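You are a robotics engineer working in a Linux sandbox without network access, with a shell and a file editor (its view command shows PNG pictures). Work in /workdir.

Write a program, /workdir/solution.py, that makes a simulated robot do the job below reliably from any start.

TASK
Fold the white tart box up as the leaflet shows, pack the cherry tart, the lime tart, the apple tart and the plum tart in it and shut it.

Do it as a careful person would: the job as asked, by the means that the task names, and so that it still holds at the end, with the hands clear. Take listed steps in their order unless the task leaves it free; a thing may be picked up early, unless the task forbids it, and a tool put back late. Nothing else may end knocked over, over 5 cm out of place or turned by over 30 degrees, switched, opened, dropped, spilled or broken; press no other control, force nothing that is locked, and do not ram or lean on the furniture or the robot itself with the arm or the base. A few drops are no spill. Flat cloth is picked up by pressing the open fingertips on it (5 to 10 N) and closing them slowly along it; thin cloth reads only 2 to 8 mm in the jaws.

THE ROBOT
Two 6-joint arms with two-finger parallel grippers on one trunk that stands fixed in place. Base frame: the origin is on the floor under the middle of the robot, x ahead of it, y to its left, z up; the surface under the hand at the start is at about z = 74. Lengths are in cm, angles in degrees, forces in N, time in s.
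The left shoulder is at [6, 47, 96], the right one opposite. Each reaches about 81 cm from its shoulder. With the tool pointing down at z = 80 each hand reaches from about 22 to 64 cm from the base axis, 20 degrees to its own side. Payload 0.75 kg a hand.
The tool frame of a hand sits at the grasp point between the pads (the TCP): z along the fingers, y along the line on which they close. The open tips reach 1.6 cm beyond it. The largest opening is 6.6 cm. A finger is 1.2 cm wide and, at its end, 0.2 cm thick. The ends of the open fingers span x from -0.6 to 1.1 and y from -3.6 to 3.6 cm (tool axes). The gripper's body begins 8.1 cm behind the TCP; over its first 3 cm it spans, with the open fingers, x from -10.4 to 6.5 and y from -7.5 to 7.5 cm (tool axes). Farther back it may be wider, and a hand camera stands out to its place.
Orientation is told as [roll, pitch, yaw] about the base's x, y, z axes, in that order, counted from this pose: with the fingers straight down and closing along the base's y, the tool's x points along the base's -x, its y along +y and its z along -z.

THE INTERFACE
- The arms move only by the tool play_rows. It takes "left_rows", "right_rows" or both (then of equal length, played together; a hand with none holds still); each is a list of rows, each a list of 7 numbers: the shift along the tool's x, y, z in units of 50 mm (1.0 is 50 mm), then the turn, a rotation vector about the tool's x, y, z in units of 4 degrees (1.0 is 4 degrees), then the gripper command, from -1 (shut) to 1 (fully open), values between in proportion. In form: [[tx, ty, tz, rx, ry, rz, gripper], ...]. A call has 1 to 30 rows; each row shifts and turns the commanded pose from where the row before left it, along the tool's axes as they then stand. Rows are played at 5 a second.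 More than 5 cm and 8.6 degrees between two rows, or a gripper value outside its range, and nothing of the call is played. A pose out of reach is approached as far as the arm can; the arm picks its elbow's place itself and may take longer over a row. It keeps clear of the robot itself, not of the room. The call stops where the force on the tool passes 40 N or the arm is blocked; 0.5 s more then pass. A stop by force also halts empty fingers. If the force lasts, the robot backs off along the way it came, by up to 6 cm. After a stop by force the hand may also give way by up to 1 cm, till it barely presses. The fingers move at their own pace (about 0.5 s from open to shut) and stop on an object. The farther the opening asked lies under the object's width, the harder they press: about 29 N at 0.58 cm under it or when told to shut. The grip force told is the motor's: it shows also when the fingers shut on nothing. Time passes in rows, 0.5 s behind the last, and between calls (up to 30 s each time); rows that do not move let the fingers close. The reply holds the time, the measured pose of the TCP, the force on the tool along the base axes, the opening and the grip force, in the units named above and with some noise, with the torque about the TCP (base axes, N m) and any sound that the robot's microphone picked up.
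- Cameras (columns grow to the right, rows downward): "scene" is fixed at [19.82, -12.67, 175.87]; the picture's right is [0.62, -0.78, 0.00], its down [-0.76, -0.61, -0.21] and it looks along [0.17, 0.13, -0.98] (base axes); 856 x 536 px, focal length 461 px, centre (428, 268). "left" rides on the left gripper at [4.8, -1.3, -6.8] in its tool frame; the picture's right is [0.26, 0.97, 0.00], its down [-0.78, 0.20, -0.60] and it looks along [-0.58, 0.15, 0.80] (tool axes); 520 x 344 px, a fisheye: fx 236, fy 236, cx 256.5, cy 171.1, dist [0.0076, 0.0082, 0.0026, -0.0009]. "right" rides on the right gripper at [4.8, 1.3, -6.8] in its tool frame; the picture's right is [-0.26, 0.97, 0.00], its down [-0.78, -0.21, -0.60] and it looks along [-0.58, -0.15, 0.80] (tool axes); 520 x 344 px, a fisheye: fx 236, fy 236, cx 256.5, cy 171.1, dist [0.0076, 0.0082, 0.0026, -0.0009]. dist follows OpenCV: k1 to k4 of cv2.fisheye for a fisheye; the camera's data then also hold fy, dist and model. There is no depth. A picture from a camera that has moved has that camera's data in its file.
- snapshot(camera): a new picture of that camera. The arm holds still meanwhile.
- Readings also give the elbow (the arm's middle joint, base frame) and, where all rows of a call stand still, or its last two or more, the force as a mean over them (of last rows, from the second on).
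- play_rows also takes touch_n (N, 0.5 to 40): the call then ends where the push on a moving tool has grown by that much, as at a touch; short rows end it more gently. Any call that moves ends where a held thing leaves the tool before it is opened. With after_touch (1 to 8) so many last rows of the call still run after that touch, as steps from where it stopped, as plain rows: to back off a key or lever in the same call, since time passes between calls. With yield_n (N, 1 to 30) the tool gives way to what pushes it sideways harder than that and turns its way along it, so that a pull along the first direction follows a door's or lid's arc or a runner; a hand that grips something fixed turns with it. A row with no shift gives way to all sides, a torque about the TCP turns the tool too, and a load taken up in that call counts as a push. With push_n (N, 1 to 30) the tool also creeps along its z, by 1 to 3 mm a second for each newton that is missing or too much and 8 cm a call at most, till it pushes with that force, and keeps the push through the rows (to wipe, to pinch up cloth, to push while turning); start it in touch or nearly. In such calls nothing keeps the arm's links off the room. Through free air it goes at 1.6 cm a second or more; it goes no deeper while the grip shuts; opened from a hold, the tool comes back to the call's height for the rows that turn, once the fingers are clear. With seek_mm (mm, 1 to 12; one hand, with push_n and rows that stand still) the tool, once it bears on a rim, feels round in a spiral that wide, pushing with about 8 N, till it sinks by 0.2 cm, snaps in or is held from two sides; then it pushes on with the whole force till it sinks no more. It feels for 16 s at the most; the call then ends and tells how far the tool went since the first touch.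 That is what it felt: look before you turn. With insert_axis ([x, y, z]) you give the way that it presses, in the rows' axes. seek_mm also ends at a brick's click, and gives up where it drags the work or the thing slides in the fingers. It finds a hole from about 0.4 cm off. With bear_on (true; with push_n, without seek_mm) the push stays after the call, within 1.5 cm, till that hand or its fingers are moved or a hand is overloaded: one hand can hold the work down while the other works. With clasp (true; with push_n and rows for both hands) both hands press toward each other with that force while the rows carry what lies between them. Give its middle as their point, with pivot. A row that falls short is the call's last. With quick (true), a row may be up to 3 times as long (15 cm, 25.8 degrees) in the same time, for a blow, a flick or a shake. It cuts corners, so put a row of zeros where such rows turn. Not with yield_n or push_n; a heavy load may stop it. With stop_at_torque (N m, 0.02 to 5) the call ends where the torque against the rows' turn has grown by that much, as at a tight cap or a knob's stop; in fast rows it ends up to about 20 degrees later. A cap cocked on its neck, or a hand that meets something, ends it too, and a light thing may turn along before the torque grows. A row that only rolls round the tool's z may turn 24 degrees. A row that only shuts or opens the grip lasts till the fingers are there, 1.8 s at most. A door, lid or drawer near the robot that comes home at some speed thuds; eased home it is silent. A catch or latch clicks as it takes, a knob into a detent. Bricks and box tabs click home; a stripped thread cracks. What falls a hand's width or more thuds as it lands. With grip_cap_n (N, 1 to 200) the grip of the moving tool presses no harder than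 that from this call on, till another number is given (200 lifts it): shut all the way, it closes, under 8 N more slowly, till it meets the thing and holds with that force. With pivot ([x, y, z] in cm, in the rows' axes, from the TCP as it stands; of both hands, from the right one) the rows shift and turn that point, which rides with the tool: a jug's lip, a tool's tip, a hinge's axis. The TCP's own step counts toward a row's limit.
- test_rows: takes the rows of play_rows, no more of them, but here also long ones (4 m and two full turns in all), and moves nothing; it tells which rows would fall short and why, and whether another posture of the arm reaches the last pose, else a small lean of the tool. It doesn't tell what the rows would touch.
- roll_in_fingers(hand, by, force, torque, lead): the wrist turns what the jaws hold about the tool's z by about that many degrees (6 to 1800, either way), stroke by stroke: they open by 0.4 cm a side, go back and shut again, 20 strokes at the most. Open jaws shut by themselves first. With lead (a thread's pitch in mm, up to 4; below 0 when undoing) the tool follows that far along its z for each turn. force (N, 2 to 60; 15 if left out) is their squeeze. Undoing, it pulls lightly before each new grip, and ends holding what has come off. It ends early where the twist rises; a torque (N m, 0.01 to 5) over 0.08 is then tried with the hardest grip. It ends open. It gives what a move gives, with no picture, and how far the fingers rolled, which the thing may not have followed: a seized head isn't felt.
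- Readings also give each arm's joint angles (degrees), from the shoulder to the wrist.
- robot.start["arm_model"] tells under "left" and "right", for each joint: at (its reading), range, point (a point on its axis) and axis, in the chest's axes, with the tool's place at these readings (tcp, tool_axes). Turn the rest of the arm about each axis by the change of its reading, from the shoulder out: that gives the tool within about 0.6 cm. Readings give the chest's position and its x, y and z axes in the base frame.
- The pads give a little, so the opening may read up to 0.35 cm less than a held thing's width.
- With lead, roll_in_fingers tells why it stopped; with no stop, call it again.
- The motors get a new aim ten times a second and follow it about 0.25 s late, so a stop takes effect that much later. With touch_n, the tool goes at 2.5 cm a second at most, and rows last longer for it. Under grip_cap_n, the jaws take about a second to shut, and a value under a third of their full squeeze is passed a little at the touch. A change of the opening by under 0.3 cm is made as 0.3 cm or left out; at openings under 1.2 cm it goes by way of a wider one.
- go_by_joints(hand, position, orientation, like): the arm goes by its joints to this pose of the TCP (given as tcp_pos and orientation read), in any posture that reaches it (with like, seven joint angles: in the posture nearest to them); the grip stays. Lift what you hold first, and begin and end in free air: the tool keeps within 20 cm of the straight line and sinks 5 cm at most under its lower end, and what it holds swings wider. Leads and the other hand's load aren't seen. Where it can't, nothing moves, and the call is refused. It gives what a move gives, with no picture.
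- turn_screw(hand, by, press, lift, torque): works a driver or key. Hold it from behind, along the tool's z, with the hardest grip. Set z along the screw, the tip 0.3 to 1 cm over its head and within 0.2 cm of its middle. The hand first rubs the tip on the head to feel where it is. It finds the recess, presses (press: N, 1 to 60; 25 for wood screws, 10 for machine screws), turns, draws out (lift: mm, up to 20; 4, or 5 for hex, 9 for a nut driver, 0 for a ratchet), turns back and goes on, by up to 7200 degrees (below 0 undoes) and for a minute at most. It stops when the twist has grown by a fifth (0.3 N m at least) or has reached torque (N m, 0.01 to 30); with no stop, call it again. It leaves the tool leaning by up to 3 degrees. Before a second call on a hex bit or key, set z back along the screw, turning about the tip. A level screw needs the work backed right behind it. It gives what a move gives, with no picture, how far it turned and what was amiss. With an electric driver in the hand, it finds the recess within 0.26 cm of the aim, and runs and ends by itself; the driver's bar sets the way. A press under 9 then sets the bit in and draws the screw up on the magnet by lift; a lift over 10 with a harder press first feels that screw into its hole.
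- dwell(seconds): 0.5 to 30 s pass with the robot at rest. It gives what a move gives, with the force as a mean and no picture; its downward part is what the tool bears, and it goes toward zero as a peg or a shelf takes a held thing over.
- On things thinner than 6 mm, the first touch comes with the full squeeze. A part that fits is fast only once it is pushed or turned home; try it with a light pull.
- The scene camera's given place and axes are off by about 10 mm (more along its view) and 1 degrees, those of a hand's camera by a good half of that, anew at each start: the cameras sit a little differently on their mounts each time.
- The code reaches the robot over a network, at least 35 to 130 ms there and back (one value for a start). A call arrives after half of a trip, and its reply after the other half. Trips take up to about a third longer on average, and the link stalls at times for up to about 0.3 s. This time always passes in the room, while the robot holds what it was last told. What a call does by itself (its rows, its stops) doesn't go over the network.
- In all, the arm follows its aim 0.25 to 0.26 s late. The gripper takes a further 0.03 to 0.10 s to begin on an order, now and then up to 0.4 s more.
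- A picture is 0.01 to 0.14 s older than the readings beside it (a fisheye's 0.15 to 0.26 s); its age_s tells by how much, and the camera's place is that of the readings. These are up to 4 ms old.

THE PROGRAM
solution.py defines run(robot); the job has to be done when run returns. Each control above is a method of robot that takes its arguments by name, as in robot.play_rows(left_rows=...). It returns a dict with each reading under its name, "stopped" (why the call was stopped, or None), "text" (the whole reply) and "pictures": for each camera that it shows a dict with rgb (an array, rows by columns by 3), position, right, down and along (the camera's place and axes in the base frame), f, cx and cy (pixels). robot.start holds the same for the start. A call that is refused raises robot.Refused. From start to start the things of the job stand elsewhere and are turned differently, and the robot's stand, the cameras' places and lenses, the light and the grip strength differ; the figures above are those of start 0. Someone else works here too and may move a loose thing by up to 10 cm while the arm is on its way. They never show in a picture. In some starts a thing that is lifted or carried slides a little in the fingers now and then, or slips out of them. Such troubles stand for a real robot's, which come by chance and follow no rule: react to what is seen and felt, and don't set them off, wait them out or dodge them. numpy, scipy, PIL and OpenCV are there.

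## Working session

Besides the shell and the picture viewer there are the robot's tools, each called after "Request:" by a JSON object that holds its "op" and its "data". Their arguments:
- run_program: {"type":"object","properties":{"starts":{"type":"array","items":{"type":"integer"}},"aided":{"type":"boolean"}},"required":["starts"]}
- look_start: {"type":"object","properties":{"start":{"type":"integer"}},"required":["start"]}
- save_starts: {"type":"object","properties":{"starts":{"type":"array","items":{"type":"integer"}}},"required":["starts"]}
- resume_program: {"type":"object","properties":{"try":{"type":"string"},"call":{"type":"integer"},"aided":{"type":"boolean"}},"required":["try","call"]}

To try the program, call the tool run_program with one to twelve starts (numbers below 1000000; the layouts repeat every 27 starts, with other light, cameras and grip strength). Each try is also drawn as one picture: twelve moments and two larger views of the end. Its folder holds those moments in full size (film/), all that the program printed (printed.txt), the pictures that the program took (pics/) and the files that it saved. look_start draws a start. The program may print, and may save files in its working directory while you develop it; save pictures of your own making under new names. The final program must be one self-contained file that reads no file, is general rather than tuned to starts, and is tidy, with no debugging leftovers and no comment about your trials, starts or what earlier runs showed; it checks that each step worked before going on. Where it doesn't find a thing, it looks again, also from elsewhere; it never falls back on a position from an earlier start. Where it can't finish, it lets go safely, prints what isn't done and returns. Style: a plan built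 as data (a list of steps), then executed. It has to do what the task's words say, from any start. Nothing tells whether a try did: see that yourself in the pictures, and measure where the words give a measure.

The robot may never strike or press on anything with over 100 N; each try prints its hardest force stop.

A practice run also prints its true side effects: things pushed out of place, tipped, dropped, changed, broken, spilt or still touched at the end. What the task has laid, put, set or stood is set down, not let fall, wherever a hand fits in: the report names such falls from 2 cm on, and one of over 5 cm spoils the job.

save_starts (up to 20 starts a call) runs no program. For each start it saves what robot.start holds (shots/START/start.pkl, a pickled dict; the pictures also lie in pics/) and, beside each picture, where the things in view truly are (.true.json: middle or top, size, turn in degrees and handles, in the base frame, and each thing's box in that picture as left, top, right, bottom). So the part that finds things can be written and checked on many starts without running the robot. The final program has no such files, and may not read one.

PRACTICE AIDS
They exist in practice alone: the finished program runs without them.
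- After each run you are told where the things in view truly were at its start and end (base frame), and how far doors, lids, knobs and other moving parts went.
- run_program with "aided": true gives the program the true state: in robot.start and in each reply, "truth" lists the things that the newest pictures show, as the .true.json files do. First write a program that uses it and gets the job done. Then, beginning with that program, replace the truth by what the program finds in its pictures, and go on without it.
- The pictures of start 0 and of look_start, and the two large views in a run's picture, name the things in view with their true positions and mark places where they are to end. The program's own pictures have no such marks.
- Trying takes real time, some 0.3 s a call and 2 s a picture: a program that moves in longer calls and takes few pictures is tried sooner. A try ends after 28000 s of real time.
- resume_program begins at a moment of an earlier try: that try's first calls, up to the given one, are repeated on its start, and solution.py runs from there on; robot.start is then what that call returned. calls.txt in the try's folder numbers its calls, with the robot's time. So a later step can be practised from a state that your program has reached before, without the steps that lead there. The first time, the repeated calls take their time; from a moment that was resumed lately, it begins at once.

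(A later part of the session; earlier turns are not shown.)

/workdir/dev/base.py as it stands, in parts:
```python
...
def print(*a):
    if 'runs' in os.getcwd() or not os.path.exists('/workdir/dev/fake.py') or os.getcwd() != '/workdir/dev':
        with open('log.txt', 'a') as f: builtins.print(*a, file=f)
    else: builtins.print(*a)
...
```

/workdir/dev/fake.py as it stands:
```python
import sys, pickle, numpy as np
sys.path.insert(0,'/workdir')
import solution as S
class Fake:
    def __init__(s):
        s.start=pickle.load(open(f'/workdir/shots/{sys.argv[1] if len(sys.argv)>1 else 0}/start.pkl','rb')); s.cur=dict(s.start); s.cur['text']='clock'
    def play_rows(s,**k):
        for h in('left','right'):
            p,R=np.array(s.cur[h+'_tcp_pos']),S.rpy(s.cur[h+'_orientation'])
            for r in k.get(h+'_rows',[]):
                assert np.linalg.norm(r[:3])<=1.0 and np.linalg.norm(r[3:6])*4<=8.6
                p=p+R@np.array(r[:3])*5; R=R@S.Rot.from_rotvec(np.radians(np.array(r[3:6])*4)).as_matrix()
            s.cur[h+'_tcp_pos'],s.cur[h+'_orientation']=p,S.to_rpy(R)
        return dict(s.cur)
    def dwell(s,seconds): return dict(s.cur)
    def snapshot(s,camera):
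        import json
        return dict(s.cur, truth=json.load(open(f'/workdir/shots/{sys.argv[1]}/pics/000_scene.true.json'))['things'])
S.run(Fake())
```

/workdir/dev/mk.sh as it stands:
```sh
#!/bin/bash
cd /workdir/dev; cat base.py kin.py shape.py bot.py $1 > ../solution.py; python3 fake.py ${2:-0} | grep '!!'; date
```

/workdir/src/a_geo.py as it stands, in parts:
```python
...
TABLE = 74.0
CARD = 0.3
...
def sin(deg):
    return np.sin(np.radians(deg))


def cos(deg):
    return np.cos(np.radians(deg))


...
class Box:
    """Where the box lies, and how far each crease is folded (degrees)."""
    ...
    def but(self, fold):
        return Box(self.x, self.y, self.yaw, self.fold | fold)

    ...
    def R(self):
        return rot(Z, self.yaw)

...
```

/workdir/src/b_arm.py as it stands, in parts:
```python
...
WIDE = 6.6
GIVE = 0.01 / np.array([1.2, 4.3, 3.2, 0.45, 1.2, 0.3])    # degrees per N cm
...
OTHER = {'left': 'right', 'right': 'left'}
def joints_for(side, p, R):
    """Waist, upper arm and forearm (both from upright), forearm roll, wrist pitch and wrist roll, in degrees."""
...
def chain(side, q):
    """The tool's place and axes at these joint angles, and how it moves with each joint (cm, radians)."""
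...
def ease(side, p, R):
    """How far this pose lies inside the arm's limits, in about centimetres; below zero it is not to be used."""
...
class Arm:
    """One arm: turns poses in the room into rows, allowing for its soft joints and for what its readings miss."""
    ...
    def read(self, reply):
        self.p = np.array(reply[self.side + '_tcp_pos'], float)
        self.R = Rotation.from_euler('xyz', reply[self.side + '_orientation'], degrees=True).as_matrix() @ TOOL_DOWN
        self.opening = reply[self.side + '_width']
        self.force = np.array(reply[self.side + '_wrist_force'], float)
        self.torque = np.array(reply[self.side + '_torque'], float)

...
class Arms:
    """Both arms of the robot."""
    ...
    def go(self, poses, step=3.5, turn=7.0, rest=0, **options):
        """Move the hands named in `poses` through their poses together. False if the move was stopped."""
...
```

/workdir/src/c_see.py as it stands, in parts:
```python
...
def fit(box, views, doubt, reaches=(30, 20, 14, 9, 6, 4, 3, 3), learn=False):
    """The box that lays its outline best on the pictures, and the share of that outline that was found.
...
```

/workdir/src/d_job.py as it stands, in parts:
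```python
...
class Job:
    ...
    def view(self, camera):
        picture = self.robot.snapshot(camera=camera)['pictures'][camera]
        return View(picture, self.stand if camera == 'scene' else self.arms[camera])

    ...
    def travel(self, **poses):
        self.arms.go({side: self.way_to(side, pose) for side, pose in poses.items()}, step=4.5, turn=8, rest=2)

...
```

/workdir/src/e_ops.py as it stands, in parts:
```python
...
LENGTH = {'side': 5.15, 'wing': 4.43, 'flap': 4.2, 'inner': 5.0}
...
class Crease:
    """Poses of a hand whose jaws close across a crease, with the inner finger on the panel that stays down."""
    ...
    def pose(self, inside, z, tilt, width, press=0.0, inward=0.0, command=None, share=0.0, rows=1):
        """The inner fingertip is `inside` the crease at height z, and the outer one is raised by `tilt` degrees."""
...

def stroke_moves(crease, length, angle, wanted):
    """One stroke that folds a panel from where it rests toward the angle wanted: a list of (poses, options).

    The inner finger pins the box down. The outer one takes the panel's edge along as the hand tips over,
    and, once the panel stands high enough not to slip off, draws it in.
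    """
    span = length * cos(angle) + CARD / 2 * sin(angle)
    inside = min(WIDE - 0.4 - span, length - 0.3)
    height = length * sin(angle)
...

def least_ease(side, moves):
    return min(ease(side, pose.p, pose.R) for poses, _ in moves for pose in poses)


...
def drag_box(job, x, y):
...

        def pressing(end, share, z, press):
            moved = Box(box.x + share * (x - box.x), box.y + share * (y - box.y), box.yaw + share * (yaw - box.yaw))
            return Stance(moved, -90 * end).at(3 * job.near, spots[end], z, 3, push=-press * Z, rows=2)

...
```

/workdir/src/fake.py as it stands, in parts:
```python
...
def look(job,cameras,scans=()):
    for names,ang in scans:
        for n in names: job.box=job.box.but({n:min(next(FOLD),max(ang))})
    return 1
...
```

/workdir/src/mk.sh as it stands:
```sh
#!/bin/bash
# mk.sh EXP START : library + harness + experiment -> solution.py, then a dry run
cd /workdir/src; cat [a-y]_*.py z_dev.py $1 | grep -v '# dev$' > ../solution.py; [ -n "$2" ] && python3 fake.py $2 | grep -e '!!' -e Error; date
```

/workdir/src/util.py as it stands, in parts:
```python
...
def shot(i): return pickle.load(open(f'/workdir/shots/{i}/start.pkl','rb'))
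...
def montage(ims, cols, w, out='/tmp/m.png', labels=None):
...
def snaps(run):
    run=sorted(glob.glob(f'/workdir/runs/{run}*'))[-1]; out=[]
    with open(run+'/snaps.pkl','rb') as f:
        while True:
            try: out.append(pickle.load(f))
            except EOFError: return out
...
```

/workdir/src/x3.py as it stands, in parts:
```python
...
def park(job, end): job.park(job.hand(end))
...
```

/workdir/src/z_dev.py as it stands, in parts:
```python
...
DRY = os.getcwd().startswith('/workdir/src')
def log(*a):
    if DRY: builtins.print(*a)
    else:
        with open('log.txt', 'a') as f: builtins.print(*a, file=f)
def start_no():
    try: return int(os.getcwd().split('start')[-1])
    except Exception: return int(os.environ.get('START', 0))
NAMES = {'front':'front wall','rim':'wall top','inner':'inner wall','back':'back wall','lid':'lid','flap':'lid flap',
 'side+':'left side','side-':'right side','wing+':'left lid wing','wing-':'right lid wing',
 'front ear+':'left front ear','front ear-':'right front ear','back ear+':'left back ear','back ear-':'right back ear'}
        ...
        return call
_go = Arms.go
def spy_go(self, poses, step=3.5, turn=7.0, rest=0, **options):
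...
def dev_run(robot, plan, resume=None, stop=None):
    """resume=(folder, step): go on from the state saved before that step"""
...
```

```bash
cd /workdir/runs; grep -v '^\[[0-9]\] ' 027_start16/log.txt | cut -c1-200 | sed -n 10,48p; echo; grep -v '^\[[0-9]\] ' 027_start19/log.txt | cut -c1-200 | sed -n 10,200p | grep -e SEE -e TRUTH -e STEP -e CREA -e '!!' -e CAL
```

```text
   [11] left TRUTH ([48.7, 0.1, 74.1], 10.0, 0) {}
   [12] right TRUTH ([48.7, 0.1, 74.1], 10.0, 0) {}
   CAL [48.62  0.06 10.28] 0.85 [ 0.1 -0.2 -0.1 -0.2  0.7  0.4  0.  -0.3 -0.1 -0.6 -0.  -0.3  0.2  0.2  0.4] [ 0.2 -0.   0.3 -1.4 -0.1  0.7  0.   0.2  0.1  0.1  0.3 -0.3  0.1 -0.6  0.7]
STEP 1 after call 12 t=12 drag_box [40.5, 2]
[13] t=17 l want [-3. 11.  2.] off [ 0.04  0.03 -0.09] r [ 0.2  0.1 -0.1] F [ 2. -1.  1.] T [ 0.04  0.06 -0.04] w 3.0 gf 0.1
[13] t=17 r want [ -3. -19.   2.] off [-0.01  0.05 -0.15] r [ 0.2  0.3 -0.1] F [-1. -0.  2.] T [0.03 0.04 0.04] w 3.0 gf 0.0
[14] t=22 l want [-8.63 14.71 11.  ] off [-0.12  0.16 -0.44] r [ 0.6  0.3 -0.3] F [ 1.  1. -5.] T [-0.05 -0.08  0.05] w 3.0 gf 0.2
[14] t=22 r want [-13.98 -14.81  11.  ] off [-0.03 -0.12 -0.2 ] r [-0.5  0.2 -0.2] F [ 1. -1. -4.] T [ 0.04 -0.02  0.06] w 3.0 gf 0.1
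   [15] left TRUTH ([41.4, 1.9, 74.2], 2.0, 0) {}
   [16] right TRUTH ([41.4, 1.9, 74.2], 2.0, 0) {}
   SEE [41.37  1.87  2.26] {} 0.68
STEP 2 after call 16 t=22 crease_panel ['side+', 80, (-5, -2.5, 0, 2.5, 5)]
CREASE side+ left [-5, 18, -1]
[17] t=24 r want [-15.65 -32.28  21.6 ] off [ 0.01  0.06 -0.03] r [ 0.3 -0.4  0.3] F [4. 4. 0.] T [ 0.01 -0.04  0.09] w 6.6 gf 0.1
[18] t=26 l want [10.53  4.59 10.66] off [ 0.06  0.27 -0.39] r [-0.1  0.5  0.1] F [-8.  6.  1.] T [ 0.01 -0.03  0.04] w 6.6 gf 0.1
   [19] left TRUTH ([41.4, 1.9, 74.2], 2.0, 0) {}
   SEE [41.26  1.77  2.13] {} 0.7
[20] t=29 l want [7.89 5.   0.26] off [-0.02  0.2   0.01] r [ 0.6 -0.1 -0.4] F [-2.  2. 22.] T [ 0.13 -0.1   0.37] w 6.5 gf 0.0
[21] t=30 l want [7.84 5.   0.27] off [0.2  0.19 0.02] r [ 0.4 -0.4 -0.4] F [ 7. -6. 15.] T [ 0.14  0.54 -0.05] w 6.15 gf 14.2
[22] t=32 l want [7.1 5.  0.3] off [ 0.14  0.18 -0.05] r [-0.8  1.2  1.4] F [ 3. -0. 16.] T [0.05 0.17 0.07] w 5.39 gf 0.0
[23] t=35 l want [7.1 5.  9. ] off [-0.19 -0.05 -0.33] r [ 0.2  0.4 -0.2] F [-10.   8.  -1.] T [-0.01 -0.14 -0.06] w 6.6 gf 0.0
   [24] left TRUTH ([41.1, 2.0, 74.1], 2.0, 0) {}
   SEE [41.11  1.69  1.87] {'side+': 31.1} 0.71
[25] t=38 l want [7.23 5.   0.26] off [0.02 0.03 0.18] r [ 0.5 -0.5 -0.8] F [ 0.  0. 24.] T [ 0.19 -0.52  0.27] w 6.48 gf 0.0
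[26] t=39 l want [7.18 5.   0.27] off [0.44 0.05 0.15] r [ 0.4 -1.3 -0.9] F [ 7. -5. 14.] T [ 0.06 -0.35  0.03] w 5.98 gf 0.4
[27] t=43 l want [6.44 5.   0.3 ] off [0.49 0.34 0.11] r [-0.7  0.4  1.3] F [ 5. -0. 20.] T [ 0.02 -0.08 -0.08] w 1.17 gf 0.2
   [28] left TRUTH ([40.7, 2.2, 74.1], 3.0, 0) {'front ear+': 1.2}
[29] t=47 l want [6.44 5.   9.  ] off [-0.12  0.01 -0.35] r [ 0.2  0.6 -0.3] F [-9.  7.  0.] T [-0.01 -0.09 -0.09] w 6.6 gf 0.1
   [30] left TRUTH ([40.3, 2.2, 74.2], 3.0, 0) {'front ear+': 1.1}
   SEE [40.52  1.88  2.16] {'side+': 35.4} 0.74
[31] t=50 l want [7.03 5.   0.26] off [0.1  0.08 0.2 ] r [ 0.5 -0.4 -0.8] F [-6.  4. 26.] T [ 0.06 -0.75  0.34] w 6.5 gf 0.1
[32] t=51 l want [6.98 5.   0.27] off [0.52 0.12 0.13] r [ 0.5 -1.4 -1. ] F [ 5. -3. 12.] T [-0.05 -0.33 -0.01] w 5.75 gf 2.2
[33] t=56 l want [6.24 5.   0.3 ] off [0.65 0.43 0.1 ] r [-0.6  0.4  1.3] F [ 7. -1. 16.] T [-0.07 -0.14 -0.17] w 1.21 gf 0.0
   [34] left TRUTH ([39.9, 2.4, 74.1], 3.0, 0) {'front ear+': 1.2}
[35] t=60 l want [6.24 5.   9.  ] off [-0.13  0.06 -0.82] r [ 0.6  0.9 -0.2] F [-2.  1. -3.] T [-0.03 -0.09 -0.07] w 6.56 gf 0.1
   [36] left TRUTH ([39.5, 2.4, 74.2], 4.0, 0) {'front ear+': 1.1}
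   SEE [39.84  1.94  2.71] {'side+': 38.5} 0.71
[37] t=62 l want [6.86 5.   0.26] off [0.18 0.1  0.16] r [ 0.7 -0.6 -1.1] F [-1.  2. 25.] T [ 0.22 -0.54  0.24] w 6.43 gf 0.0
[38] t=63 l want [6.82 5.   0.27] off [0.58 0.1  0.11] r [ 0.4 -1.4 -1.2] F [ 8. -7. 12.] T [ 0.06 -0.33 -0.06] w 5.87 gf 1.1

   [11] left TRUTH ([46.2, 0.7, 74.1], -1.0, 0) {}
   [12] right TRUTH ([46.2, 0.7, 74.1], -1.0, 0) {}
   CAL [46.35  0.98 -1.11] 0.86 [ 1.4  0.  -0.2 -3.8  1.4 -0.   0.3  0.3  0.1  0.8 -0.5 -0.9 -0.3  0.2 -0. ] [ 0.2 -0.3  0.   0.7 -1.6  0.4 -0.3 -0.  -0.1 -0.4 -0.   0.2  0.3 -1.   0.4]
STEP 1 after call 12 t=12 drag_box [40.5, 2]
   [15] left TRUTH ([41.0, 1.8, 74.2], 0.0, 0) {}
   [16] right TRUTH ([41.0, 1.8, 74.2], 0.0, 0) {}
   SEE [41.13  2.05  0.28] {} 0.86
STEP 2 after call 16 t=22 crease_panel ['side+', 80, (-5, -2.5, 0, 2.5, 5)]
CREASE side+ left [-5, 18, -1]
   [19] left TRUTH ([41.0, 1.8, 74.2], 0.0, 0) {}
   SEE [41.05  2.11  0.32] {} 0.83
   [24] left TRUTH ([41.0, 1.8, 74.1], 1.0, 0) {'side+': 5.6}
   SEE [41.1   2.06  1.01] {'side+': 5.2} 0.83
   [29] left TRUTH ([40.1, 1.6, 74.2], 4.0, 0) {'side+': 22.6}
   SEE [40.19  2.07  3.79] {'side+': 24.3} 0.96
   [34] left TRUTH ([39.1, 1.6, 74.2], 6.0, 0) {'side+': 33.9}
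   SEE [39.19  1.85  6.04] {'side+': 33.4} 0.98
   [38] left TRUTH ([39.0, 1.7, 74.1], 7.0, 0) {'side+': 135.8, 'front ear+': -2.5, 'back ear+': -2.4}
   [40] left TRUTH ([38.8, 1.6, 74.1], 6.0, 0) {'side+': 70.8, 'front ear+': -1.1, 'back ear+': -1.1}
   SEE [38.82  1.66  6.65] {'side+': 69.7} 0.92
   [44] left TRUTH ([38.5, 1.7, 74.1], 7.0, 0) {'side+': 138.2, 'front ear+': -4.5, 'back ear+': -4.6}
   [46] left TRUTH ([38.0, 1.6, 74.1], 8.0, 0) {'side+': 76.4}
   SEE [38.05  1.77  7.65] {'side+': 75.6} 0.91
STEP 3 after call 46 t=75 crease_panel ['side-', 80, (-5, -2.5, 0, 2.5, 5)]
CREASE side- left [5, -6, 1]
   [48] left TRUTH ([38.0, 1.6, 74.1], 8.0, 0) {'side+': 76.4}
   SEE [38.09  1.91  7.71] {'side+': 76.5} 0.83
   [53] left TRUTH ([38.0, 1.4, 74.1], 7.0, 0) {'side+': 76.2, 'side-': 24.5}
   SEE [38.34  1.71  7.32] {'side+': 76.1, 'side-': 23.2} 0.88
   [58] left TRUTH ([38.3, 1.4, 74.1], 7.0, 0) {'side+': 75.9, 'side-': 40.7}
   SEE [38.41  1.71  7.32] {'side+': 76.5, 'side-': 39.9} 0.97
   [62] left TRUTH ([38.0, 1.3, 74.1], 7.0, 0) {'side+': 75.8, 'side-': 140.6, 'front ear-': -11.7, 'back ear-': -11.7}
   !! ['stopped in row 1 (left hand): the force on the tool passed its limit at 40 N (the readings are from after the stop); the commanded pose is now the measured one']
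   [64] left TRUTH ([38.1, 1.2, 74.2], 7.0, 0) {'side+': 75.7, 'side-': 125.0}
   SEE [36.49  0.84 11.12] {'side+': 76.5} 0.48
   !! ["left hand out of reach, approached as far as the arm can: row 9 (row 9: the arm would meet the robot's body; short by 0.8 cm and 0.0 degrees)"]
   [69] left TRUTH ([37.5, 0.7, 74.1], 10.0, 0) {'side+': 75.6, 'side-': 67.8}
   SEE [37.6   1.12  9.86] {'side+': 75.9, 'side-': 66.8} 0.94
   [73] left TRUTH ([42.4, 0.5, 74.1], 2.0, 0) {'side+': 75.4, 'side-': 76.4}
   [75] left TRUTH ([42.1, 0.5, 74.2], 3.0, 0) {'side+': 75.4, 'side-': 71.0}
   SEE [41.17  0.78  5.45] {'side+': 75.9, 'side-': 89.4} 0.42
STEP 4 after call 75 t=123 park [1]
STEP 5 after call 76 t=126 hold [-1, 0, -4]
STEP 6 after call 78 t=130 fold_ear [1, 1]
   [81] right TRUTH ([42.2, 0.7, 74.1], 3.0, 0) {'side+': 76.3, 'side-': 71.0, 'front ear+': 1.0}
   [83] right TRUTH ([42.2, 0.7, 74.1], 3.0, 0) {'side+': 76.3, 'side-': 71.0, 'front ear+': 1.0}
   [85] right TRUTH ([42.2, 0.7, 74.1], 3.0, 0) {'side+': 76.2, 'side-': 71.0, 'front ear+': 1.0}
   [87] right TRUTH ([42.2, 0.7, 74.1], 3.0, 0) {'side+': 76.2, 'side-': 71.0, 'front ear+': 1.0}
STEP 7 after call 87 t=146 fold_ear [1, -1]
   [90] right TRUTH ([42.2, 0.7, 74.1], 3.0, 0) {'side+': 76.2, 'side-': 71.0}
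   [92] right TRUTH ([42.2, 0.7, 74.1], 3.0, 0) {'side+': 76.2, 'side-': 71.0}
   [94] right TRUTH ([42.2, 0.7, 74.1], 3.0, 0) {'side+': 76.2, 'side-': 71.0}
   [96] right TRUTH ([42.2, 0.7, 74.1], 3.0, 0) {'side+': 76.2, 'side-': 71.0, 'front ear+': 1.0}
STEP 8 after call 96 t=160 park [-1]
STEP 9 after call 97 t=164 hold [1, 0, 4]
STEP 10 after call 99 t=171 fold_ear [-1, 1]
   !!EASE 100 right [-0.7 18. ] [ 31.23  78.62  10.91  18.12  81.9  114.56]
   !!EASE 101 right [-0.6  0. ] [ 31.23  78.79  13.28  18.25  79.48 113.76]
   !! ['right hand out of reach, approached as far as the arm can: row 4 (row 4: joint 2 at its end (1 is at the shoulder); short by 0.7 cm and 0.0 degrees)']
   [102] left TRUTH ([40.6, 0.7, 74.2], 1.0, 0) {'side+': 77.7, 'side-': 71.0, 'front ear+': 1.0, 'back ear+': 1.3}
   !! ['right hand out of reach, approached as far as the arm can: row 1 (row 1: joint 2 at its end (1 is at the shoulder); short by 0.6 cm and 0.0 degrees)']
   [104] left TRUTH ([40.6, 0.7, 74.2], 1.0, 0) {'side+': 76.5, 'side-': 71.0, 'front ear+': 1.0, 'back ear+': 1.3}
   !! ['right hand out of reach, approached as far as the arm can: row 4 (row 4: joint 2 at its end (1 is at the shoulder); short by 0.6 cm and 0.0 degrees)']
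   [106] left TRUTH ([40.6, 0.7, 74.2], 1.0, 0) {'side+': 76.4, 'side-': 71.0, 'front ear+': 1.0, 'back ear+': 1.5}
   [108] left TRUTH ([39.6, 0.7, 74.2], -1.0, 0) {'side+': 76.5, 'side-': 71.0, 'front ear+': 1.0, 'back ear+': 1.4}
STEP 11 after call 108 t=182 fold_ear [-1, -1]
   !!EASE 109 right [-0.5  2. ] [ 41.14  64.36  15.01  16.13  88.69 127.02]
   !! ['right hand out of reach, approached as far as the arm can: row 3 (row 3: the arm is stretched; short by 2.7 cm and 1.0 degrees)']
   !! ['right hand out of reach, approached as far as the arm can: row 6 (row 6: joint 2 at its end (1 is at the shoulder); short by 0.8 cm and 0.0 degrees)']
   [111] left TRUTH ([39.6, 0.7, 74.2], -1.0, 0) {'side+': 76.5, 'side-': 71.0, 'front ear+': 1.0, 'back ear+': 1.4}
   !! ['right hand out of reach, approached as far as the arm can: row 1 (row 1: joint 2 at its end (1 is at the shoulder); short by 1.0 cm and 0.0 degrees)']
   [113] left TRUTH ([39.6, 0.7, 74.2], -1.0, 0) {'side+': 76.5, 'side-': 71.0, 'front ear+': 1.0, 'back ear+': 1.4}
   !! ['right hand out of reach, approached as far as the arm can: row 1 (row 1: the arm is stretched; short by 1.3 cm and 0.0 degrees)']
   [115] left TRUTH ([39.6, 0.7, 74.2], -1.0, 0) {'side+': 76.5, 'side-': 71.0, 'front ear+': 1.0, 'back ear+': 1.4}
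   !! ['right hand out of reach, approached as far as the arm can: row 1 (row 1: joint 2 at its end (1 is at the shoulder); short by 0.7 cm and 0.0 degrees)']
   [117] left TRUTH ([39.6, 0.7, 74.2], -1.0, 0) {'side+': 76.5, 'side-': 71.0, 'front ear+': 1.0, 'back ear+': 1.4}
STEP 12 after call 117 t=189 park [1]
STEP 13 after call 118 t=192 park [-1]
STEP 14 after call 119 t=197
```

```bash
cd /workdir/runs; awk '/STEP 2/,/STEP 4/' 027_start19/log.txt | cut -c1-190 | sed 's/TRUTH//; s/want//' ; ls 027_start16/pics | head -40 | tr '\n' ' '
```

```text
STEP 2 after call 16 t=22 crease_panel ['side+', 80, (-5, -2.5, 0, 2.5, 5)]
CREASE side+ left [-5, 18, -1]
[17] t=24 r  [-14.29 -32.98  21.6 ] off [-0.22 -0.25  0.06] r [ 0.2 -0.2  0.1] F [3. 3. 1.] T [-0.03  0.    0.06] w 6.6 gf 0.1
[18] t=26 l  [10.53  4.59 10.66] off [ 0.05  0.33 -0.37] r [0.5 0.7 0.1] F [-11.   8.   0.] T [-0.   -0.06  0.07] w 6.6 gf 0.1
   [19] left  ([41.0, 1.8, 74.2], 0.0, 0) {}
   SEE [41.05  2.11  0.32] {} 0.83
[20] t=28 l  [7.89 5.   0.26] off [0.19 0.43 0.03] r [ 0.7  0.1 -0.5] F [-2.  2. 25.] T [ 0.18 -0.21  0.43] w 6.48 gf 0.0
[21] t=30 l  [7.84 5.   0.27] off [0.37 0.4  0.02] r [ 0.5 -0.4 -0.5] F [ 7. -3. 17.] T [ 0.08  0.65 -0.03] w 5.88 gf 2.2
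[22] t=32 l  [7.1 5.  0.3] off [ 0.05  0.28 -0.09] r [-0.3  1.4  1. ] F [ 5.  0. 16.] T [ 0.04  0.12 -0.11] w 5.13 gf 0.0
[23] t=35 l  [7.1 5.  9. ] off [-0.23  0.03 -0.39] r [ 0.5  0.7 -0.4] F [-10.   8.   0.] T [ 0.01 -0.09 -0.07] w 6.6 gf 0.0
   [24] left  ([41.0, 1.8, 74.1], 1.0, 0) {'side+': 5.6}
   SEE [41.1   2.06  1.01] {'side+': 5.2} 0.83
[25] t=37 l  [7.88 5.   0.26] off [-0.11  0.02  0.03] r [ 0.5 -0.  -0.8] F [-8.  4. 22.] T [ 0.02 -0.18  0.36] w 6.51 gf 0.0
[26] t=38 l  [7.84 5.   0.27] off [0.09 0.02 0.03] r [ 0.5 -0.3 -0.9] F [ 8. -6. 14.] T [ 0.    0.6  -0.11] w 6.09 gf 8.6
[27] t=41 l  [7.09 5.   0.3 ] off [-0.13  0.19 -0.09] r [-0.4  1.1  1.2] F [ 5. -1. 16.] T [0.  0.1 0.1] w 5.01 gf 0.1
[28] t=44 l  [7.09 5.   9.  ] off [-0.14  0.13 -0.42] r [ 0.4  0.4 -0.2] F [-10.   8.   0.] T [-0.   -0.08 -0.05] w 6.6 gf 0.0
   [29] left  ([40.1, 1.6, 74.2], 4.0, 0) {'side+': 22.6}
   SEE [40.19  2.07  3.79] {'side+': 24.3} 0.96
[30] t=46 l  [7.5  5.   0.26] off [-0.17  0.15  0.06] r [ 0.7  0.  -0.9] F [-5.  6. 21.] T [ 0.11 -0.23  0.44] w 6.54 gf 0.1
[31] t=48 l  [7.45 5.   0.27] off [0.04 0.16 0.04] r [ 0.5 -0.4 -0.9] F [ 6. -7. 16.] T [ 0.14  0.62 -0.1 ] w 5.97 gf 5.1
[32] t=50 l  [6.71 5.   0.3 ] off [ 0.3   0.36 -0.05] r [-0.6  0.8  1.3] F [ 3.  2. 18.] T [ 0.01  0.24 -0.01] w 4.5 gf 0.1
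[33] t=54 l  [6.71 5.   9.  ] off [-0.26  0.12 -0.71] r [ 0.7  0.9 -0.3] F [-2.  1. -3.] T [ 0.02 -0.07 -0.06] w 6.6 gf 0.0
   [34] left  ([39.1, 1.6, 74.2], 6.0, 0) {'side+': 33.9}
   SEE [39.19  1.85  6.04] {'side+': 33.4} 0.98
[35] t=56 l  [7.12 5.   0.26] off [-0.26  0.13  0.05] r [ 0.8  0.1 -0.8] F [-8.  7. 24.] T [ 0.15 -0.4   0.46] w 6.48 gf 0.1
[36] t=57 l  [7.08 5.   0.27] off [-0.11  0.15  0.04] r [ 0.8 -0.  -1.1] F [ 3. -2. 15.] T [0.08 0.44 0.03] w 5.94 gf 4.6
[37] t=61 l  [6.33 5.   0.3 ] off [0.25 0.23 0.04] r [-0.5  0.7  1.3] F [ 5. -1. 18.] T [-0.09 -0.09 -0.18] w 0.84 gf 6.7
   [38] left  ([39.0, 1.7, 74.1], 7.0, 0) {'side+': 135.8, 'front ear+': -2.5, 'back ear+': -2.4}
[39] t=65 l  [6.33 5.   9.  ] off [-0.34 -0.19 -0.7 ] r [ 0.8  0.8 -0.1] F [ 1. -2. -3.] T [ 0.05 -0.04 -0.05] w 6.57 gf 0.0
   [40] left  ([38.8, 1.6, 74.1], 6.0, 0) {'side+': 70.8, 'front ear+': -1.1, 'back ear+': -1.1}
   SEE [38.82  1.66  6.65] {'side+': 69.7} 0.92
[41] t=67 l  [4.67 5.   0.26] off [-0.25 -0.09  0.05] r [ 0.4 -0.  -0.9] F [-0. -0. 22.] T [ 0.18 -0.04  0.29] w 6.48 gf 0.0
[42] t=68 l  [4.62 5.   0.27] off [-0.18 -0.09  0.04] r [ 0.4 -0.2 -1. ] F [ 4. -6. 14.] T [ 0.11  0.54 -0.04] w 5.82 gf 0.8
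[43] t=72 l  [3.88 5.   0.3 ] off [0.2  0.15 0.19] r [0.  0.2 0.1] F [ 7. -5. 12.] T [ 0.06 -0.27 -0.02] w 2.61 gf 4.8
   [44] left  ([38.5, 1.7, 74.1], 7.0, 0) {'side+': 138.2, 'front ear+': -4.5, 'back ear+': -4.6}
[45] t=75 l  [3.88 5.   9.  ] off [-0.48  0.25 -0.8 ] r [ 0.8  0.6 -0.4] F [-1.  0. -3.] T [-0.02 -0.09 -0.07] w 6.6 gf 0.1
   [46] left  ([38.0, 1.6, 74.1], 8.0, 0) {'side+': 76.4}
   SEE [38.05  1.77  7.65] {'side+': 75.6} 0.91
STEP 3 after call 46 t=75 crease_panel ['side-', 80, (-5, -2.5, 0, 2.5, 5)]
CREASE side- left [5, -6, 1]
[47] t=77 l  [-10.52   4.22  10.54] off [-0.21 -0.04 -0.57] r [ 0.5 -0.2 -0.7] F [ 4. -7. -1.] T [ 0.08  0.03 -0.08] w 6.6 gf 0.1
   [48] left  ([38.0, 1.6, 74.1], 8.0, 0) {'side+': 76.4}
   SEE [38.09  1.91  7.71] {'side+': 76.5} 0.83
[49] t=80 l  [-7.89  5.    0.26] off [-0.04  0.25  0.1 ] r [0.3 0.3 0.6] F [ 1. -1. 22.] T [ 0.32  0.8  -0.09] w 6.6 gf 0.1
[50] t=81 l  [-7.84  5.    0.27] off [-0.37  0.26  0.09] r [0.4 0.3 0.4] F [-4.  2. 23.] T [0.38 0.09 0.14] w 6.09 gf 9.8
[51] t=84 l  [-7.1  5.   0.3] off [-0.29  0.2   0.03] r [ 0.7 -0.7 -2. ] F [-10.   9.  24.] T [ 0.13 -0.18  0.26] w 5.43 gf 6.4
[52] t=87 l  [-7.1  5.   9. ] off [ 0.06  0.25 -0.37] r [ 0.9 -0.1 -0.1] F [ 1. -2. -3.] T [ 0.07  0.04 -0.03] w 6.6 gf 0.1
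   [53] left  ([38.0, 1.4, 74.1], 7.0, 0) {'side+': 76.2, 'side-': 24.5}
   SEE [38.34  1.71  7.32] {'side+': 76.1, 'side-': 23.2} 0.88
[54] t=89 l  [-7.53  5.    0.26] off [-0.15  0.35  0.1 ] r [ 0.5  0.3 -0. ] F [ 1.  1. 22.] T [ 0.21  0.53 -0.19] w 6.6 gf 0.0
[55] t=90 l  [-7.49  5.    0.27] off [-0.36  0.37  0.08] r [ 0.9  0.3 -0. ] F [-3.  8. 21.] T [ 0.14 -0.21  0.07] w 5.94 gf 5.2
[56] t=92 l  [-6.74  5.    0.3 ] off [-0.39  0.31 -0.05] r [ 0.9 -1.2 -2.4] F [-9.  7. 22.] T [ 0.02 -0.19  0.04] w 4.5 gf 0.1
[57] t=95 l  [-6.74  5.    9.  ] off [ 0.23  0.34 -0.83] r [ 1.1  0.  -0.2] F [ 0. -0. -3.] T [-0.05  0.05 -0.04] w 6.6 gf 0.0
   [58] left  ([38.3, 1.4, 74.1], 7.0, 0) {'side+': 75.9, 'side-': 40.7}
   SEE [38.41  1.71  7.32] {'side+': 76.5, 'side-': 39.9} 0.97
[59] t=98 l  [-6.79  5.    0.26] off [-0.04  0.32  0.11] r [0.4 0.3 0.3] F [ 1.  2. 24.] T [ 0.32  0.45 -0.19] w 6.57 gf 0.0
[60] t=99 l  [-6.74  5.    0.27] off [-0.24  0.32  0.09] r [0.7 0.3 0.1] F [-4.  9. 22.] T [ 0.15 -0.22  0.19] w 5.94 gf 4.6
[61] t=102 l  [-6.   5.   0.3] off [-0.46  0.36  0.18] r [ 0.9 -0.7 -2. ] F [-9.  8. 27.] T [0.16 0.54 0.11] w 1.26 gf 11.2
   [62] left  ([38.0, 1.3, 74.1], 7.0, 0) {'side+': 75.8, 'side-': 140.6, 'front ear-': -11.7, 'back ear-': -11.7}
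   !! ['stopped in row 1 (left hand): the force on the tool passed its limit at 40 N (the readings are from after the stop); the commanded pose is now the measured one']
[63] t=103 l  [-6.  5.  9.] off [  1.13   0.21 -10.02] r [ 1.6 48.6 -1.8] F [ 1. -3. -1.] T [-0.15  0.04 -0.02] w 2.13 gf 1.3
   [64] left  ([38.1, 1.2, 74.2], 7.0, 0) {'side+': 75.7, 'side-': 125.0}
   SEE [36.49  0.84 11.12] {'side+': 76.5} 0.48
   !! ["left hand out of reach, approached as far as the arm can: row 9 (row 9: the arm would meet the robot's body; short by 0.8 cm and 0.0 degrees)"]
[65] t=106 l  [-7.89  5.    0.26] off [0.29 0.31 0.99] r [ 0.5 -0.7 -0.2] F [-0. -1.  1.] T [-0.04 -0.01 -0.12] w 6.6 gf 0.0
[66] t=107 l  [-7.84  5.    0.27] off [0.11 0.32 0.98] r [ 0.5 -0.7 -0.2] F [-1.  1.  0.] T [ 0.06 -0.    0.08] w 5.82 gf 0.2
[67] t=110 l  [-7.1  5.   0.3] off [1.8  0.43 0.75] r [ 0.2 -3.8 -1.1] F [-5.  7.  2.] T [ 0.05 -0.09  0.04] w 5.22 gf 0.1
[68] t=112 l  [-7.1  5.   9. ] off [ 0.12 -0.64  2.53] r [-2.  -1.8 -0.7] F [ 0. -2. -3.] T [-0.07  0.07 -0.03] w 6.6 gf 0.0
   [69] left  ([37.5, 0.7, 74.1], 10.0, 0) {'side+': 75.6, 'side-': 67.8}
   SEE [37.6   1.12  9.86] {'side+': 75.9, 'side-': 66.8} 0.94
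[70] t=115 l  [-4.91  5.    0.26] off [0.02 0.1  1.28] r [-0.  -0.   0.1] F [-0.  0.  2.] T [-0.06 -0.01  0.01] w 6.6 gf 0.0
[71] t=116 l  [-4.86  5.    0.27] off [-0.08  0.26  1.07] r [0.4 0.2 0. ] F [-2.  7.  2.] T [-0.04 -0.07  0.03] w 5.79 gf 0.0
[72] t=120 l  [-4.12  5.    0.3 ] off [1.44 0.19 1.33] r [-0.2 -2.4 -1.3] F [-4.  6.  2.] T [-0.1  -0.02  0.01] w 2.25 gf 0.6
   [73] left  ([42.4, 0.5, 74.1], 2.0, 0) {'side+': 75.4, 'side-': 76.4}
[74] t=123 l  [-4.12  5.    9.  ] off [ 0.38 -0.81  2.93] r [-2.4 -1.7 -0.6] F [ 1. -2. -3.] T [-0.05  0.04 -0.09] w 6.6 gf 0.0
   [75] left  ([42.1, 0.5, 74.2], 3.0, 0) {'side+': 75.4, 'side-': 71.0}
   SEE [41.17  0.78  5.45] {'side+': 75.9, 'side-': 89.4} 0.42
STEP 4 after call 75 t=123 park [1]
000_left.json 000_left.png 000_right.json 000_right.png 000_scene.json 000_scene.png 002_left.json 002_left.png 003_right.json 003_right.png 006_left.json 006_left.png 007_right.json 007_right.png 009_left.json 009_left.png 010_right.json 010_right.png 013_left.json 013_left.png 014_right.json 014_right.png 018_left.json 018_left.png 019_right.json 019_right.png 022_left.json 022_left.png 029_left.json 029_left.png 034_left.json 034_left.png 036_left.json 036_left.png 042_left.json 042_left.png 044_left.json 044_left.png 050_left.json 050_left.png 
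```

```bash
cd /workdir/src; cat > sn.py <<'EOF'
# sn.py RUN cols width n n n ... : montage of the snapshots with these call numbers
import sys
from util import *
runs=sys.argv[1].split(','); ims=[]; lab=[]
for run in runs:
    S={n:(c,r) for n,c,r in snaps(run)}
    for n in map(int,sys.argv[4:]):
        if n in S: c,r=S[n]; ims.append(r['pictures'][c]['rgb']); lab.append(f'{run[-2:]}:{n} {c}')
montage(ims,int(sys.argv[2]),int(sys.argv[3]),labels=lab)
EOF
python3 sn.py 027_start16,027_start19 3 460 24 28 38 62 64 75
```

```text
(1380, 912)
```

View /tmp/m.png

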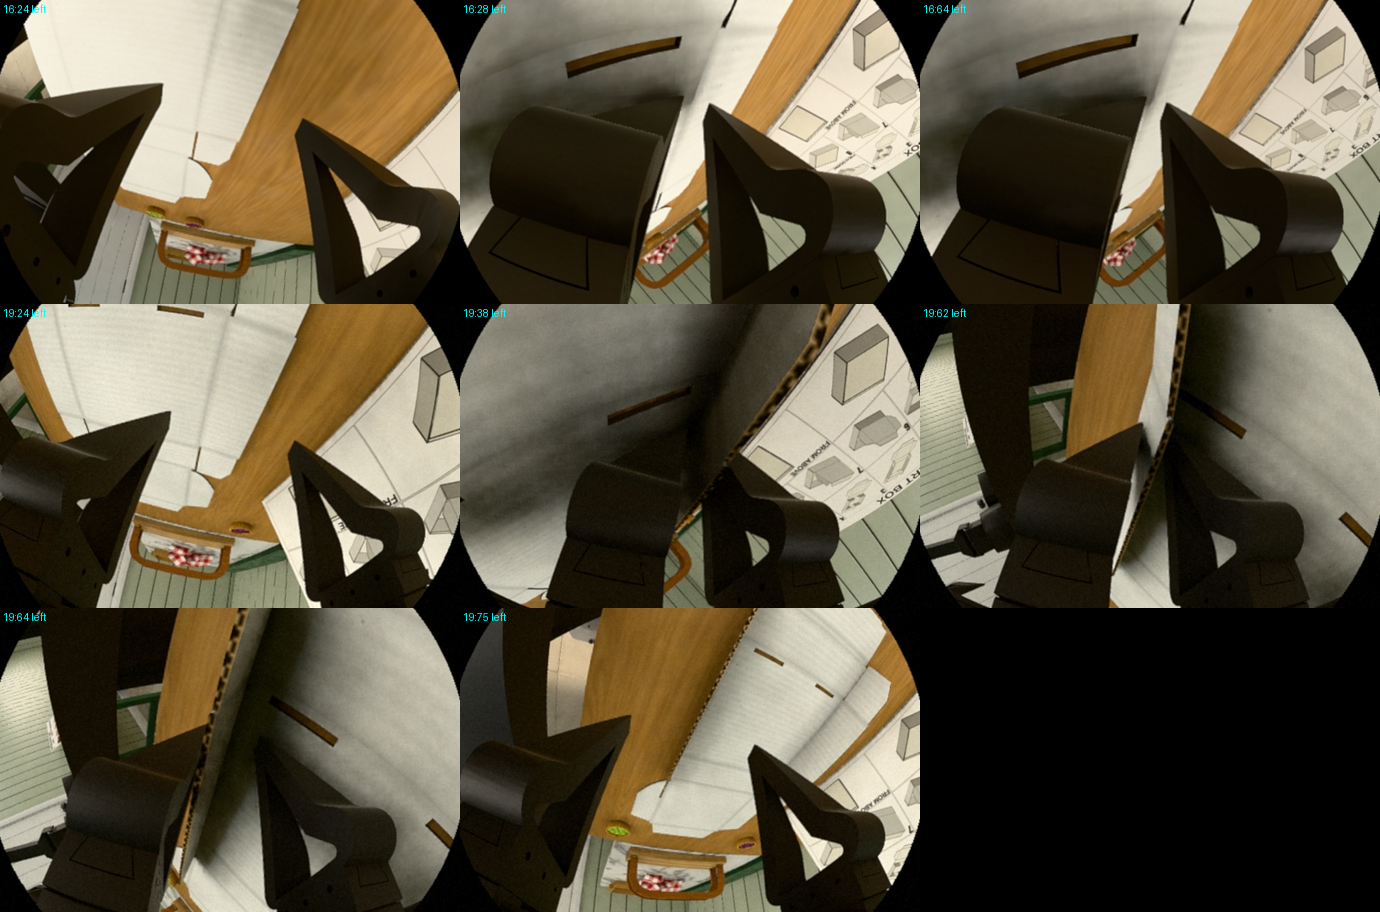

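```bash
cd /workdir/src; python3 - <<'EOF'
s=open('e_ops.py').read()
i=s.index('def stroke_moves'); j=s.index('def least_ease')
s=s[:i]+'''def stroke_moves(crease, length, angle, wanted, cap=7, press=14, under=0.8, joined=False):
    """One stroke that folds a panel from where it rests toward the angle wanted: a list of (poses, options).

    The inner finger pins the box down. The outer one takes the panel's edge along as the hand tips over,
    and, once the panel stands high enough not to slip off, draws it in.
    """
    span = length * cos(angle) + CARD / 2 * sin(angle)
    inside = min(WIDE - 0.4 - span, length - 0.3)
    height = length * sin(angle)
    level = -2.6

    def width(tilt):
        return inside * cos(tilt) + np.sqrt(max(length ** 2 - (height + inside * sin(tilt)) ** 2, 0))

    def reached(tilt):
        return 90 + tilt + np.degrees(np.arcsin(min(inside * cos(tilt) / length, 1)))

    pinch = angle > 26
    tilt = next((t for t in range(24, 46, 2) if pinch and reached(t) >= wanted), 46)
    start = [crease.pose(inside, height + 2, level, WIDE), crease.pose(inside, CARD + 0.4, level, WIDE, rows=2),
             crease.pose(inside, CARD, level, WIDE, press, share=0.12, rows=3)]
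    turn = [crease.pose(inside, CARD, level, inside + span, press, command=inside + span - under, share=0.12, rows=3)]
    turn += [crease.pose(inside, CARD, t, width(t), press, 2, width(t) - under) for t in tilt * np.array([0.22, 0.6, 1])]
    closed, draw = width(tilt), []
    if pinch:
        folded = min(wanted, reached(tilt))
        closed = min((inside * sin(folded) + CARD) / sin(folded - tilt), closed - under)
        draw = [crease.pose(inside, CARD, tilt, w, 10, 2) for w in np.linspace(width(tilt) - under, closed, 6)]
        draw += [crease.pose(inside, CARD, tilt, closed, 10, 2, closed - 0.3, rows=2)]
    back = [crease.pose(inside, CARD, tilt, w, 5) for w in np.linspace(closed, WIDE, int((WIDE - closed) / 0.6) + 3)]
    back += [crease.pose(inside, 3, tilt * 0.7, WIDE), crease.pose(inside, 9, level, WIDE)]
    if joined: return [(start, {}), (turn, {'grip_cap_n': cap}), (draw + back, {'grip_cap_n': 16})]
    return [(start, {}), (turn[:1], {'grip_cap_n': cap}), (turn[1:], {}), (draw + back, {'grip_cap_n': 16})]


'''+s[j:]
open('e_ops.py','w').write(s)
s=open('z_dev.py').read()
s=s.replace("_go = Arms.go","""def cheat(job):
    T = job.robot.truth
    job.box = job.box.but({k: T['white tart box ' + v]['now'] for k, v in NAMES.items() if 'white tart box ' + v in T})
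_go = Arms.go""")
open('z_dev.py','w').write(s)
EOF
cat > x4.py <<'EOF'
VAR = {19: (7, 14, .8, True, 0), 46: (10, 16, .8, True, 0), 73: (7, 14, .8, True, 15), 100: (16, 14, .5, True, 0)}
def first(job, name, side, station, finger):
    cap, press, under, joined, lean = VAR[start_no()]
    best = max((lean, -lean), key=lambda l: ease(side, *(lambda p: (p.p, p.R))(Crease(job.box, name, station, l, finger).pose(1, CARD, 0, WIDE))))
    job.park(OTHER[side])
    job.travel(**{side: Crease(job.box, name, station, best, finger).pose(1, 9, -2.6, WIDE)})
    job.look([side])
    for k in range(2):
        for poses, options in stroke_moves(Crease(job.box, name, station, best, finger), LENGTH[name.strip('+-')], job.box.fold[name], 150, cap, press, under, joined):
            job.arms.go({side: poses}, rest=2 * (poses[-1].p[2] > TABLE + 8), **options)
        views = [job.view(c) for c in (side, OTHER[side])]; cheat(job)
        job.box, sh = fit(job.box, views, {'place': 1, 'yaw': 2})
        log('RESULT', name, k, job.box.fold[name], np.array([job.box.x, job.box.y, job.box.yaw]))
        if job.box.fold[name] > 10: break
PLAN = [(find_box,), (drag_box, 39, 2.5), (first, 'side+', 'left', -6.5, -1), (first, 'inner', 'left', 0, -1), (first, 'flap', 'right', 0, 1), (first, 'wing+', 'right', 2, 1), (first, 'wing-', 'right', -2, -1)]
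def run(robot): dev_run(robot, PLAN)
EOF
./mk.sh x4.py 19; ./mk.sh x4.py 73; python3 fake.py 19 | grep -A4 STEP | grep -v TRUTH | cut -c1-60 | tail -32
```

```text
   !!EASE 22 left [-0.6  7. ] [-42.43  81.75  17.24  -1.75  82.95  48.41]
   !!EASE 23 left [-0.5  0. ] [-42.47  81.45  17.86  -1.75  82.64  48.37]
   !!EASE 24 left [-0.9 10. ] [-42.43  78.77   6.57  -1.75  96.6   47.99]
   !!EASE 27 left [-0.5  0. ] [-42.33  74.64  14.46  -1.81  92.54  40.75]
!! sim time 119.80000000000004
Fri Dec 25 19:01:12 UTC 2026
   !!EASE 29 left [-4.6 10. ] [-50.75  93.83   2.08  18.68 128.7  -50.52]
   !!EASE 30 left [-4.6  0. ] [-50.75  93.83   2.08  18.68 128.7  -50.52]
   !!EASE 34 left [-4.6 10. ] [-50.59  93.84   2.08  18.26 128.85 -51.11]
   !!EASE 35 left [-4.6  0. ] [-50.59  93.84   2.08  18.26 128.85 -51.11]
   !!EASE 52 right [-2.8  7. ] [ 31.6   41.28 103.91 -10.54   3.74 -52.01]
   !!EASE 53 right [-2.7  5. ] [ 32.67  36.5  106.61 -60.83   3.78  -2.18]
   !!EASE 57 right [-2.7  7. ] [ 31.89  41.43 103.59 -14.53   3.99 -47.51]
   !!EASE 58 right [-2.6  5. ] [ 32.97  36.66 106.28 -60.85   4.2   -1.67]
!! sim time 119.80000000000004
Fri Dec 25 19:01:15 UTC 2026
STEP 2 after call 14 t=19 first ['side+', 'left', -6.5, -1]
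[15] t=21 r want [-12.  -33.5  21.6] off [-0.1  -0.27  0.05]
[16] t=23 l want [10.52  6.05 10.45] off [ 0.13  0.14 -0.33]
[17] t=25 l want [7.89 6.5  0.26] off [-0.86  1.19 -2.79] r 
[18] t=28 l want [7.1 6.5 0.3] off [-2.39  1.13 -3.4 ] r [1.
--
STEP 3 after call 26 t=39 first ['inner', 'left', 0, -1]
   !!EASE 27 left [-0.5  0. ] [-42.33  74.64  14.46  -1.81  
[27] t=43 l want [ 0.45 16.27 10.45] off [0.03 0.17 0.24] r 
[28] t=45 l want [ 0.   13.49  0.26] off [-1.41  1.19 -2.11]
[29] t=48 l want [ 0.  12.7  0.3] off [-1.48 -0.48 -2.21] r 
--
STEP 4 after call 37 t=59 first ['flap', 'right', 0, 1]
[38] t=62 l want [-10.76  30.61  21.6 ] off [-0.09  0.27  0.
[39] t=65 r want [  0.45 -30.87  10.45] off [ 0.23 -0.02 -0.
[40] t=67 r want [ -0.   -27.29   0.26] off [-1.55 -0.69 -1.
[41] t=70 r want [ -0.  -26.5   0.3] off [-1.14  0.76 -1.66]
--
STEP 5 after call 49 t=82 first ['wing+', 'right', 2, 1]
[50] t=85 r want [ 10.02 -22.55  10.45] off [-0.01  0.17 -0.
[51] t=87 r want [  6.67 -23.     0.26] off [-1.38 -0.6  -2.
[52] t=90 r want [  5.88 -23.     0.3 ] off [-2.26 -0.74 -2.
[53] t=93 r want [  5.88 -23.     9.  ] off [ 0.14 -0.1  -0.
--
STEP 6 after call 60 t=101 first ['wing-', 'right', -2, -1]
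[61] t=103 r want [-10.02 -22.55  10.45] off [-0.16 -0.02  0
[62] t=106 r want [ -6.67 -23.     0.26] off [-1.18 -1.23 -1
[63] t=108 r want [ -5.88 -23.     0.3 ] off [ 0.42 -0.84 -1
[64] t=112 r want [ -5.88 -23.     9.  ] off [-0.16 -0.    0
--
STEP 7 after call 71 t=120
!! sim time 119.80000000000004
```

```bash
cd /workdir/src; python3 - <<'EOF'
from e_ops import *
from util import *
s=shot(19)
for j in s['arm_model']['left']['joints'] if 'joints' in s['arm_model']['left'] else s['arm_model']['left']: print(j if not isinstance(j,dict) else (j.get('at'),j.get('range')))
a=Arm('left',s); print(joints_for('left',a.p,a.R))
def cmd(side,pose):
    q=joints_for(side,pose.p,pose.R); load=chain(side,q)[2].T@np.r_[pose.push,np.cross(pose.R@pose.tip,pose.push)]; return q,q+GIVE*load
for x in (36,38,40):
  for lean in (0,6,12):
    c=Crease(Box(x,2.5,0),'side+',-6.5,lean,-1); q,q2=cmd('left',c.pose(1.05,CARD,-2.6,WIDE,14)); print(x,lean,q[:3],q2[:3])
EOF
grep -h 'joint 2' /workdir/runs/02[5-7]*/log.txt | wc -l
```

```text
at
range
point
axis
slides
tcp
tool_axes
[-50.2   18.8   69.69  -0.04  92.71 -50.09]
36 0 [-42.9   69.31  42.43] [-42.9   71.03  43.5 ]
36 6 [-41.57  66.46  48.24] [-41.57  68.19  49.33]
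36 12 [-39.79  63.58  54.65] [-39.79  65.3   55.76]
38 0 [-41.56  73.54  33.86] [-41.56  75.31  34.96]
38 6 [-40.23  70.19  40.68] [-40.23  71.96  41.8 ]
38 12 [-38.46  66.91  47.86] [-38.46  68.68  49.01]
40 0 [-40.28  79.39  22.01] [-40.28  81.22  23.14]
40 6 [-38.96  74.85  31.24] [-38.96  76.67  32.39]
40 12 [-37.21  70.85  39.86] [-37.21  72.66  41.04]
6
```

```bash
cd /workdir/src; python3 - <<'EOF'
from e_ops import *
from util import *
s=shot(19); m=s['arm_model']['left']; print(m['at'],m['range']); print(s['left_joint angles'] if 'left_joint angles' in s else [k for k in s])
EOF
grep -A2 'joint 2' /workdir/runs/027_start19/log.txt | head -8 | cut -c1-200; sed -n '/def crease_panel/,$p' e_ops.py | head -5
```

```text
[50.19, 7.61, 0.0, 80.88, 0.08, 92.8, 49.99] [[-175.0, 175.0], [-104.0, 70.0], [0.0, 0.0], [2.0, 178.0], [-175.0, 175.0], [-105.0, 126.0], [-175.0, 175.0]]
[50.2, 7.6, 0.0, 80.9, 0.1, 92.8, 50.0]
   !! ['right hand out of reach, approached as far as the arm can: row 4 (row 4: joint 2 at its end (1 is at the shoulder); short by 0.7 cm and 0.0 degrees)']
[101] t=177 r want [ 4.5 -9.3  2.3] off [ 6.2  -1.96 -0.15] r [ 0.   1.1 -0.4] F [-11.  -5.   1.] T [-0.01 -0.07 -0.07] w 6.6 gf 0.0
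   [102] left TRUTH ([40.6, 0.7, 74.2], 1.0, 0) {'side+': 77.7, 'side-': 71.0, 'front ear+': 1.0, 'back ear+': 1.3}
   !! ['right hand out of reach, approached as far as the arm can: row 1 (row 1: joint 2 at its end (1 is at the shoulder); short by 0.6 cm and 0.0 degrees)']
[103] t=178 r want [ 4.  -3.8  2.3] off [ 6.75 -7.3  -0.31] r [ 0.   0.7 -0.3] F [-10.  -5.   2.] T [ 0.06 -0.06  0.01] w 6.6 gf 0.1
   [104] left TRUTH ([40.6, 0.7, 74.2], 1.0, 0) {'side+': 76.5, 'side-': 71.0, 'front ear+': 1.0, 'back ear+': 1.3}
   !! ['right hand out of reach, approached as far as the arm can: row 4 (row 4: joint 2 at its end (1 is at the shoulder); short by 0.6 cm and 0.0 degrees)']
[105] t=180 r want [ 7.7 -3.6  2.3] off [ 5.69 -6.98 -0.12] r [ 0.1  0.5 -0.4] F [-4. -2.  2.] T [-0.06 -0.02  0.06] w 3.6 gf 0.1
def crease_panel(job, name, rest, stations, sides=('left', 'right')):
    """Fold a panel up from the table, stroke by stroke, until it stays at the angle `rest`."""
    length = LENGTH[name.strip('+-')]

    def moves_for(station, lean, finger):
```

```bash
cd /workdir/src; python3 - <<'EOF'
s=open('x4.py').read()
s=s.replace("key=lambda l: ease(side, *(lambda p: (p.p, p.R))(Crease(job.box, name, station, l, finger).pose(1, CARD, 0, WIDE))))","key=lambda l: min(ease(side, p.p, p.R) for p in [Crease(job.box, name, station, l, finger).pose(1, CARD, t, WIDE) for t in (0, 23, 46)]))")
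s=s.replace("job.box, sh = fit(job.box, views, {'place': 1, 'yaw': 2})","if not DRY: job.box, sh = fit(job.box, views, {'place': 1, 'yaw': 2})").replace("(drag_box, 39, 2.5)","(drag_box, 38.3, 3)").replace("'inner', 'left', 0, -1","'inner', 'left', -3, -1")
open('x4.py','w').write(s)
s=open('e_ops.py').read()
s=s.replace("def pressing(end, share, z, press):","def pressing(end, share, z, press):\n            share *= 1.07")
open('e_ops.py','w').write(s)
EOF
./mk.sh x4.py 19; ./mk.sh x4.py 73
```

```text
!! sim time 118.80000000000003
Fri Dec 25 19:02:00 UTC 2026
!! sim time 119.00000000000003
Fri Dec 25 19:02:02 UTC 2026
```

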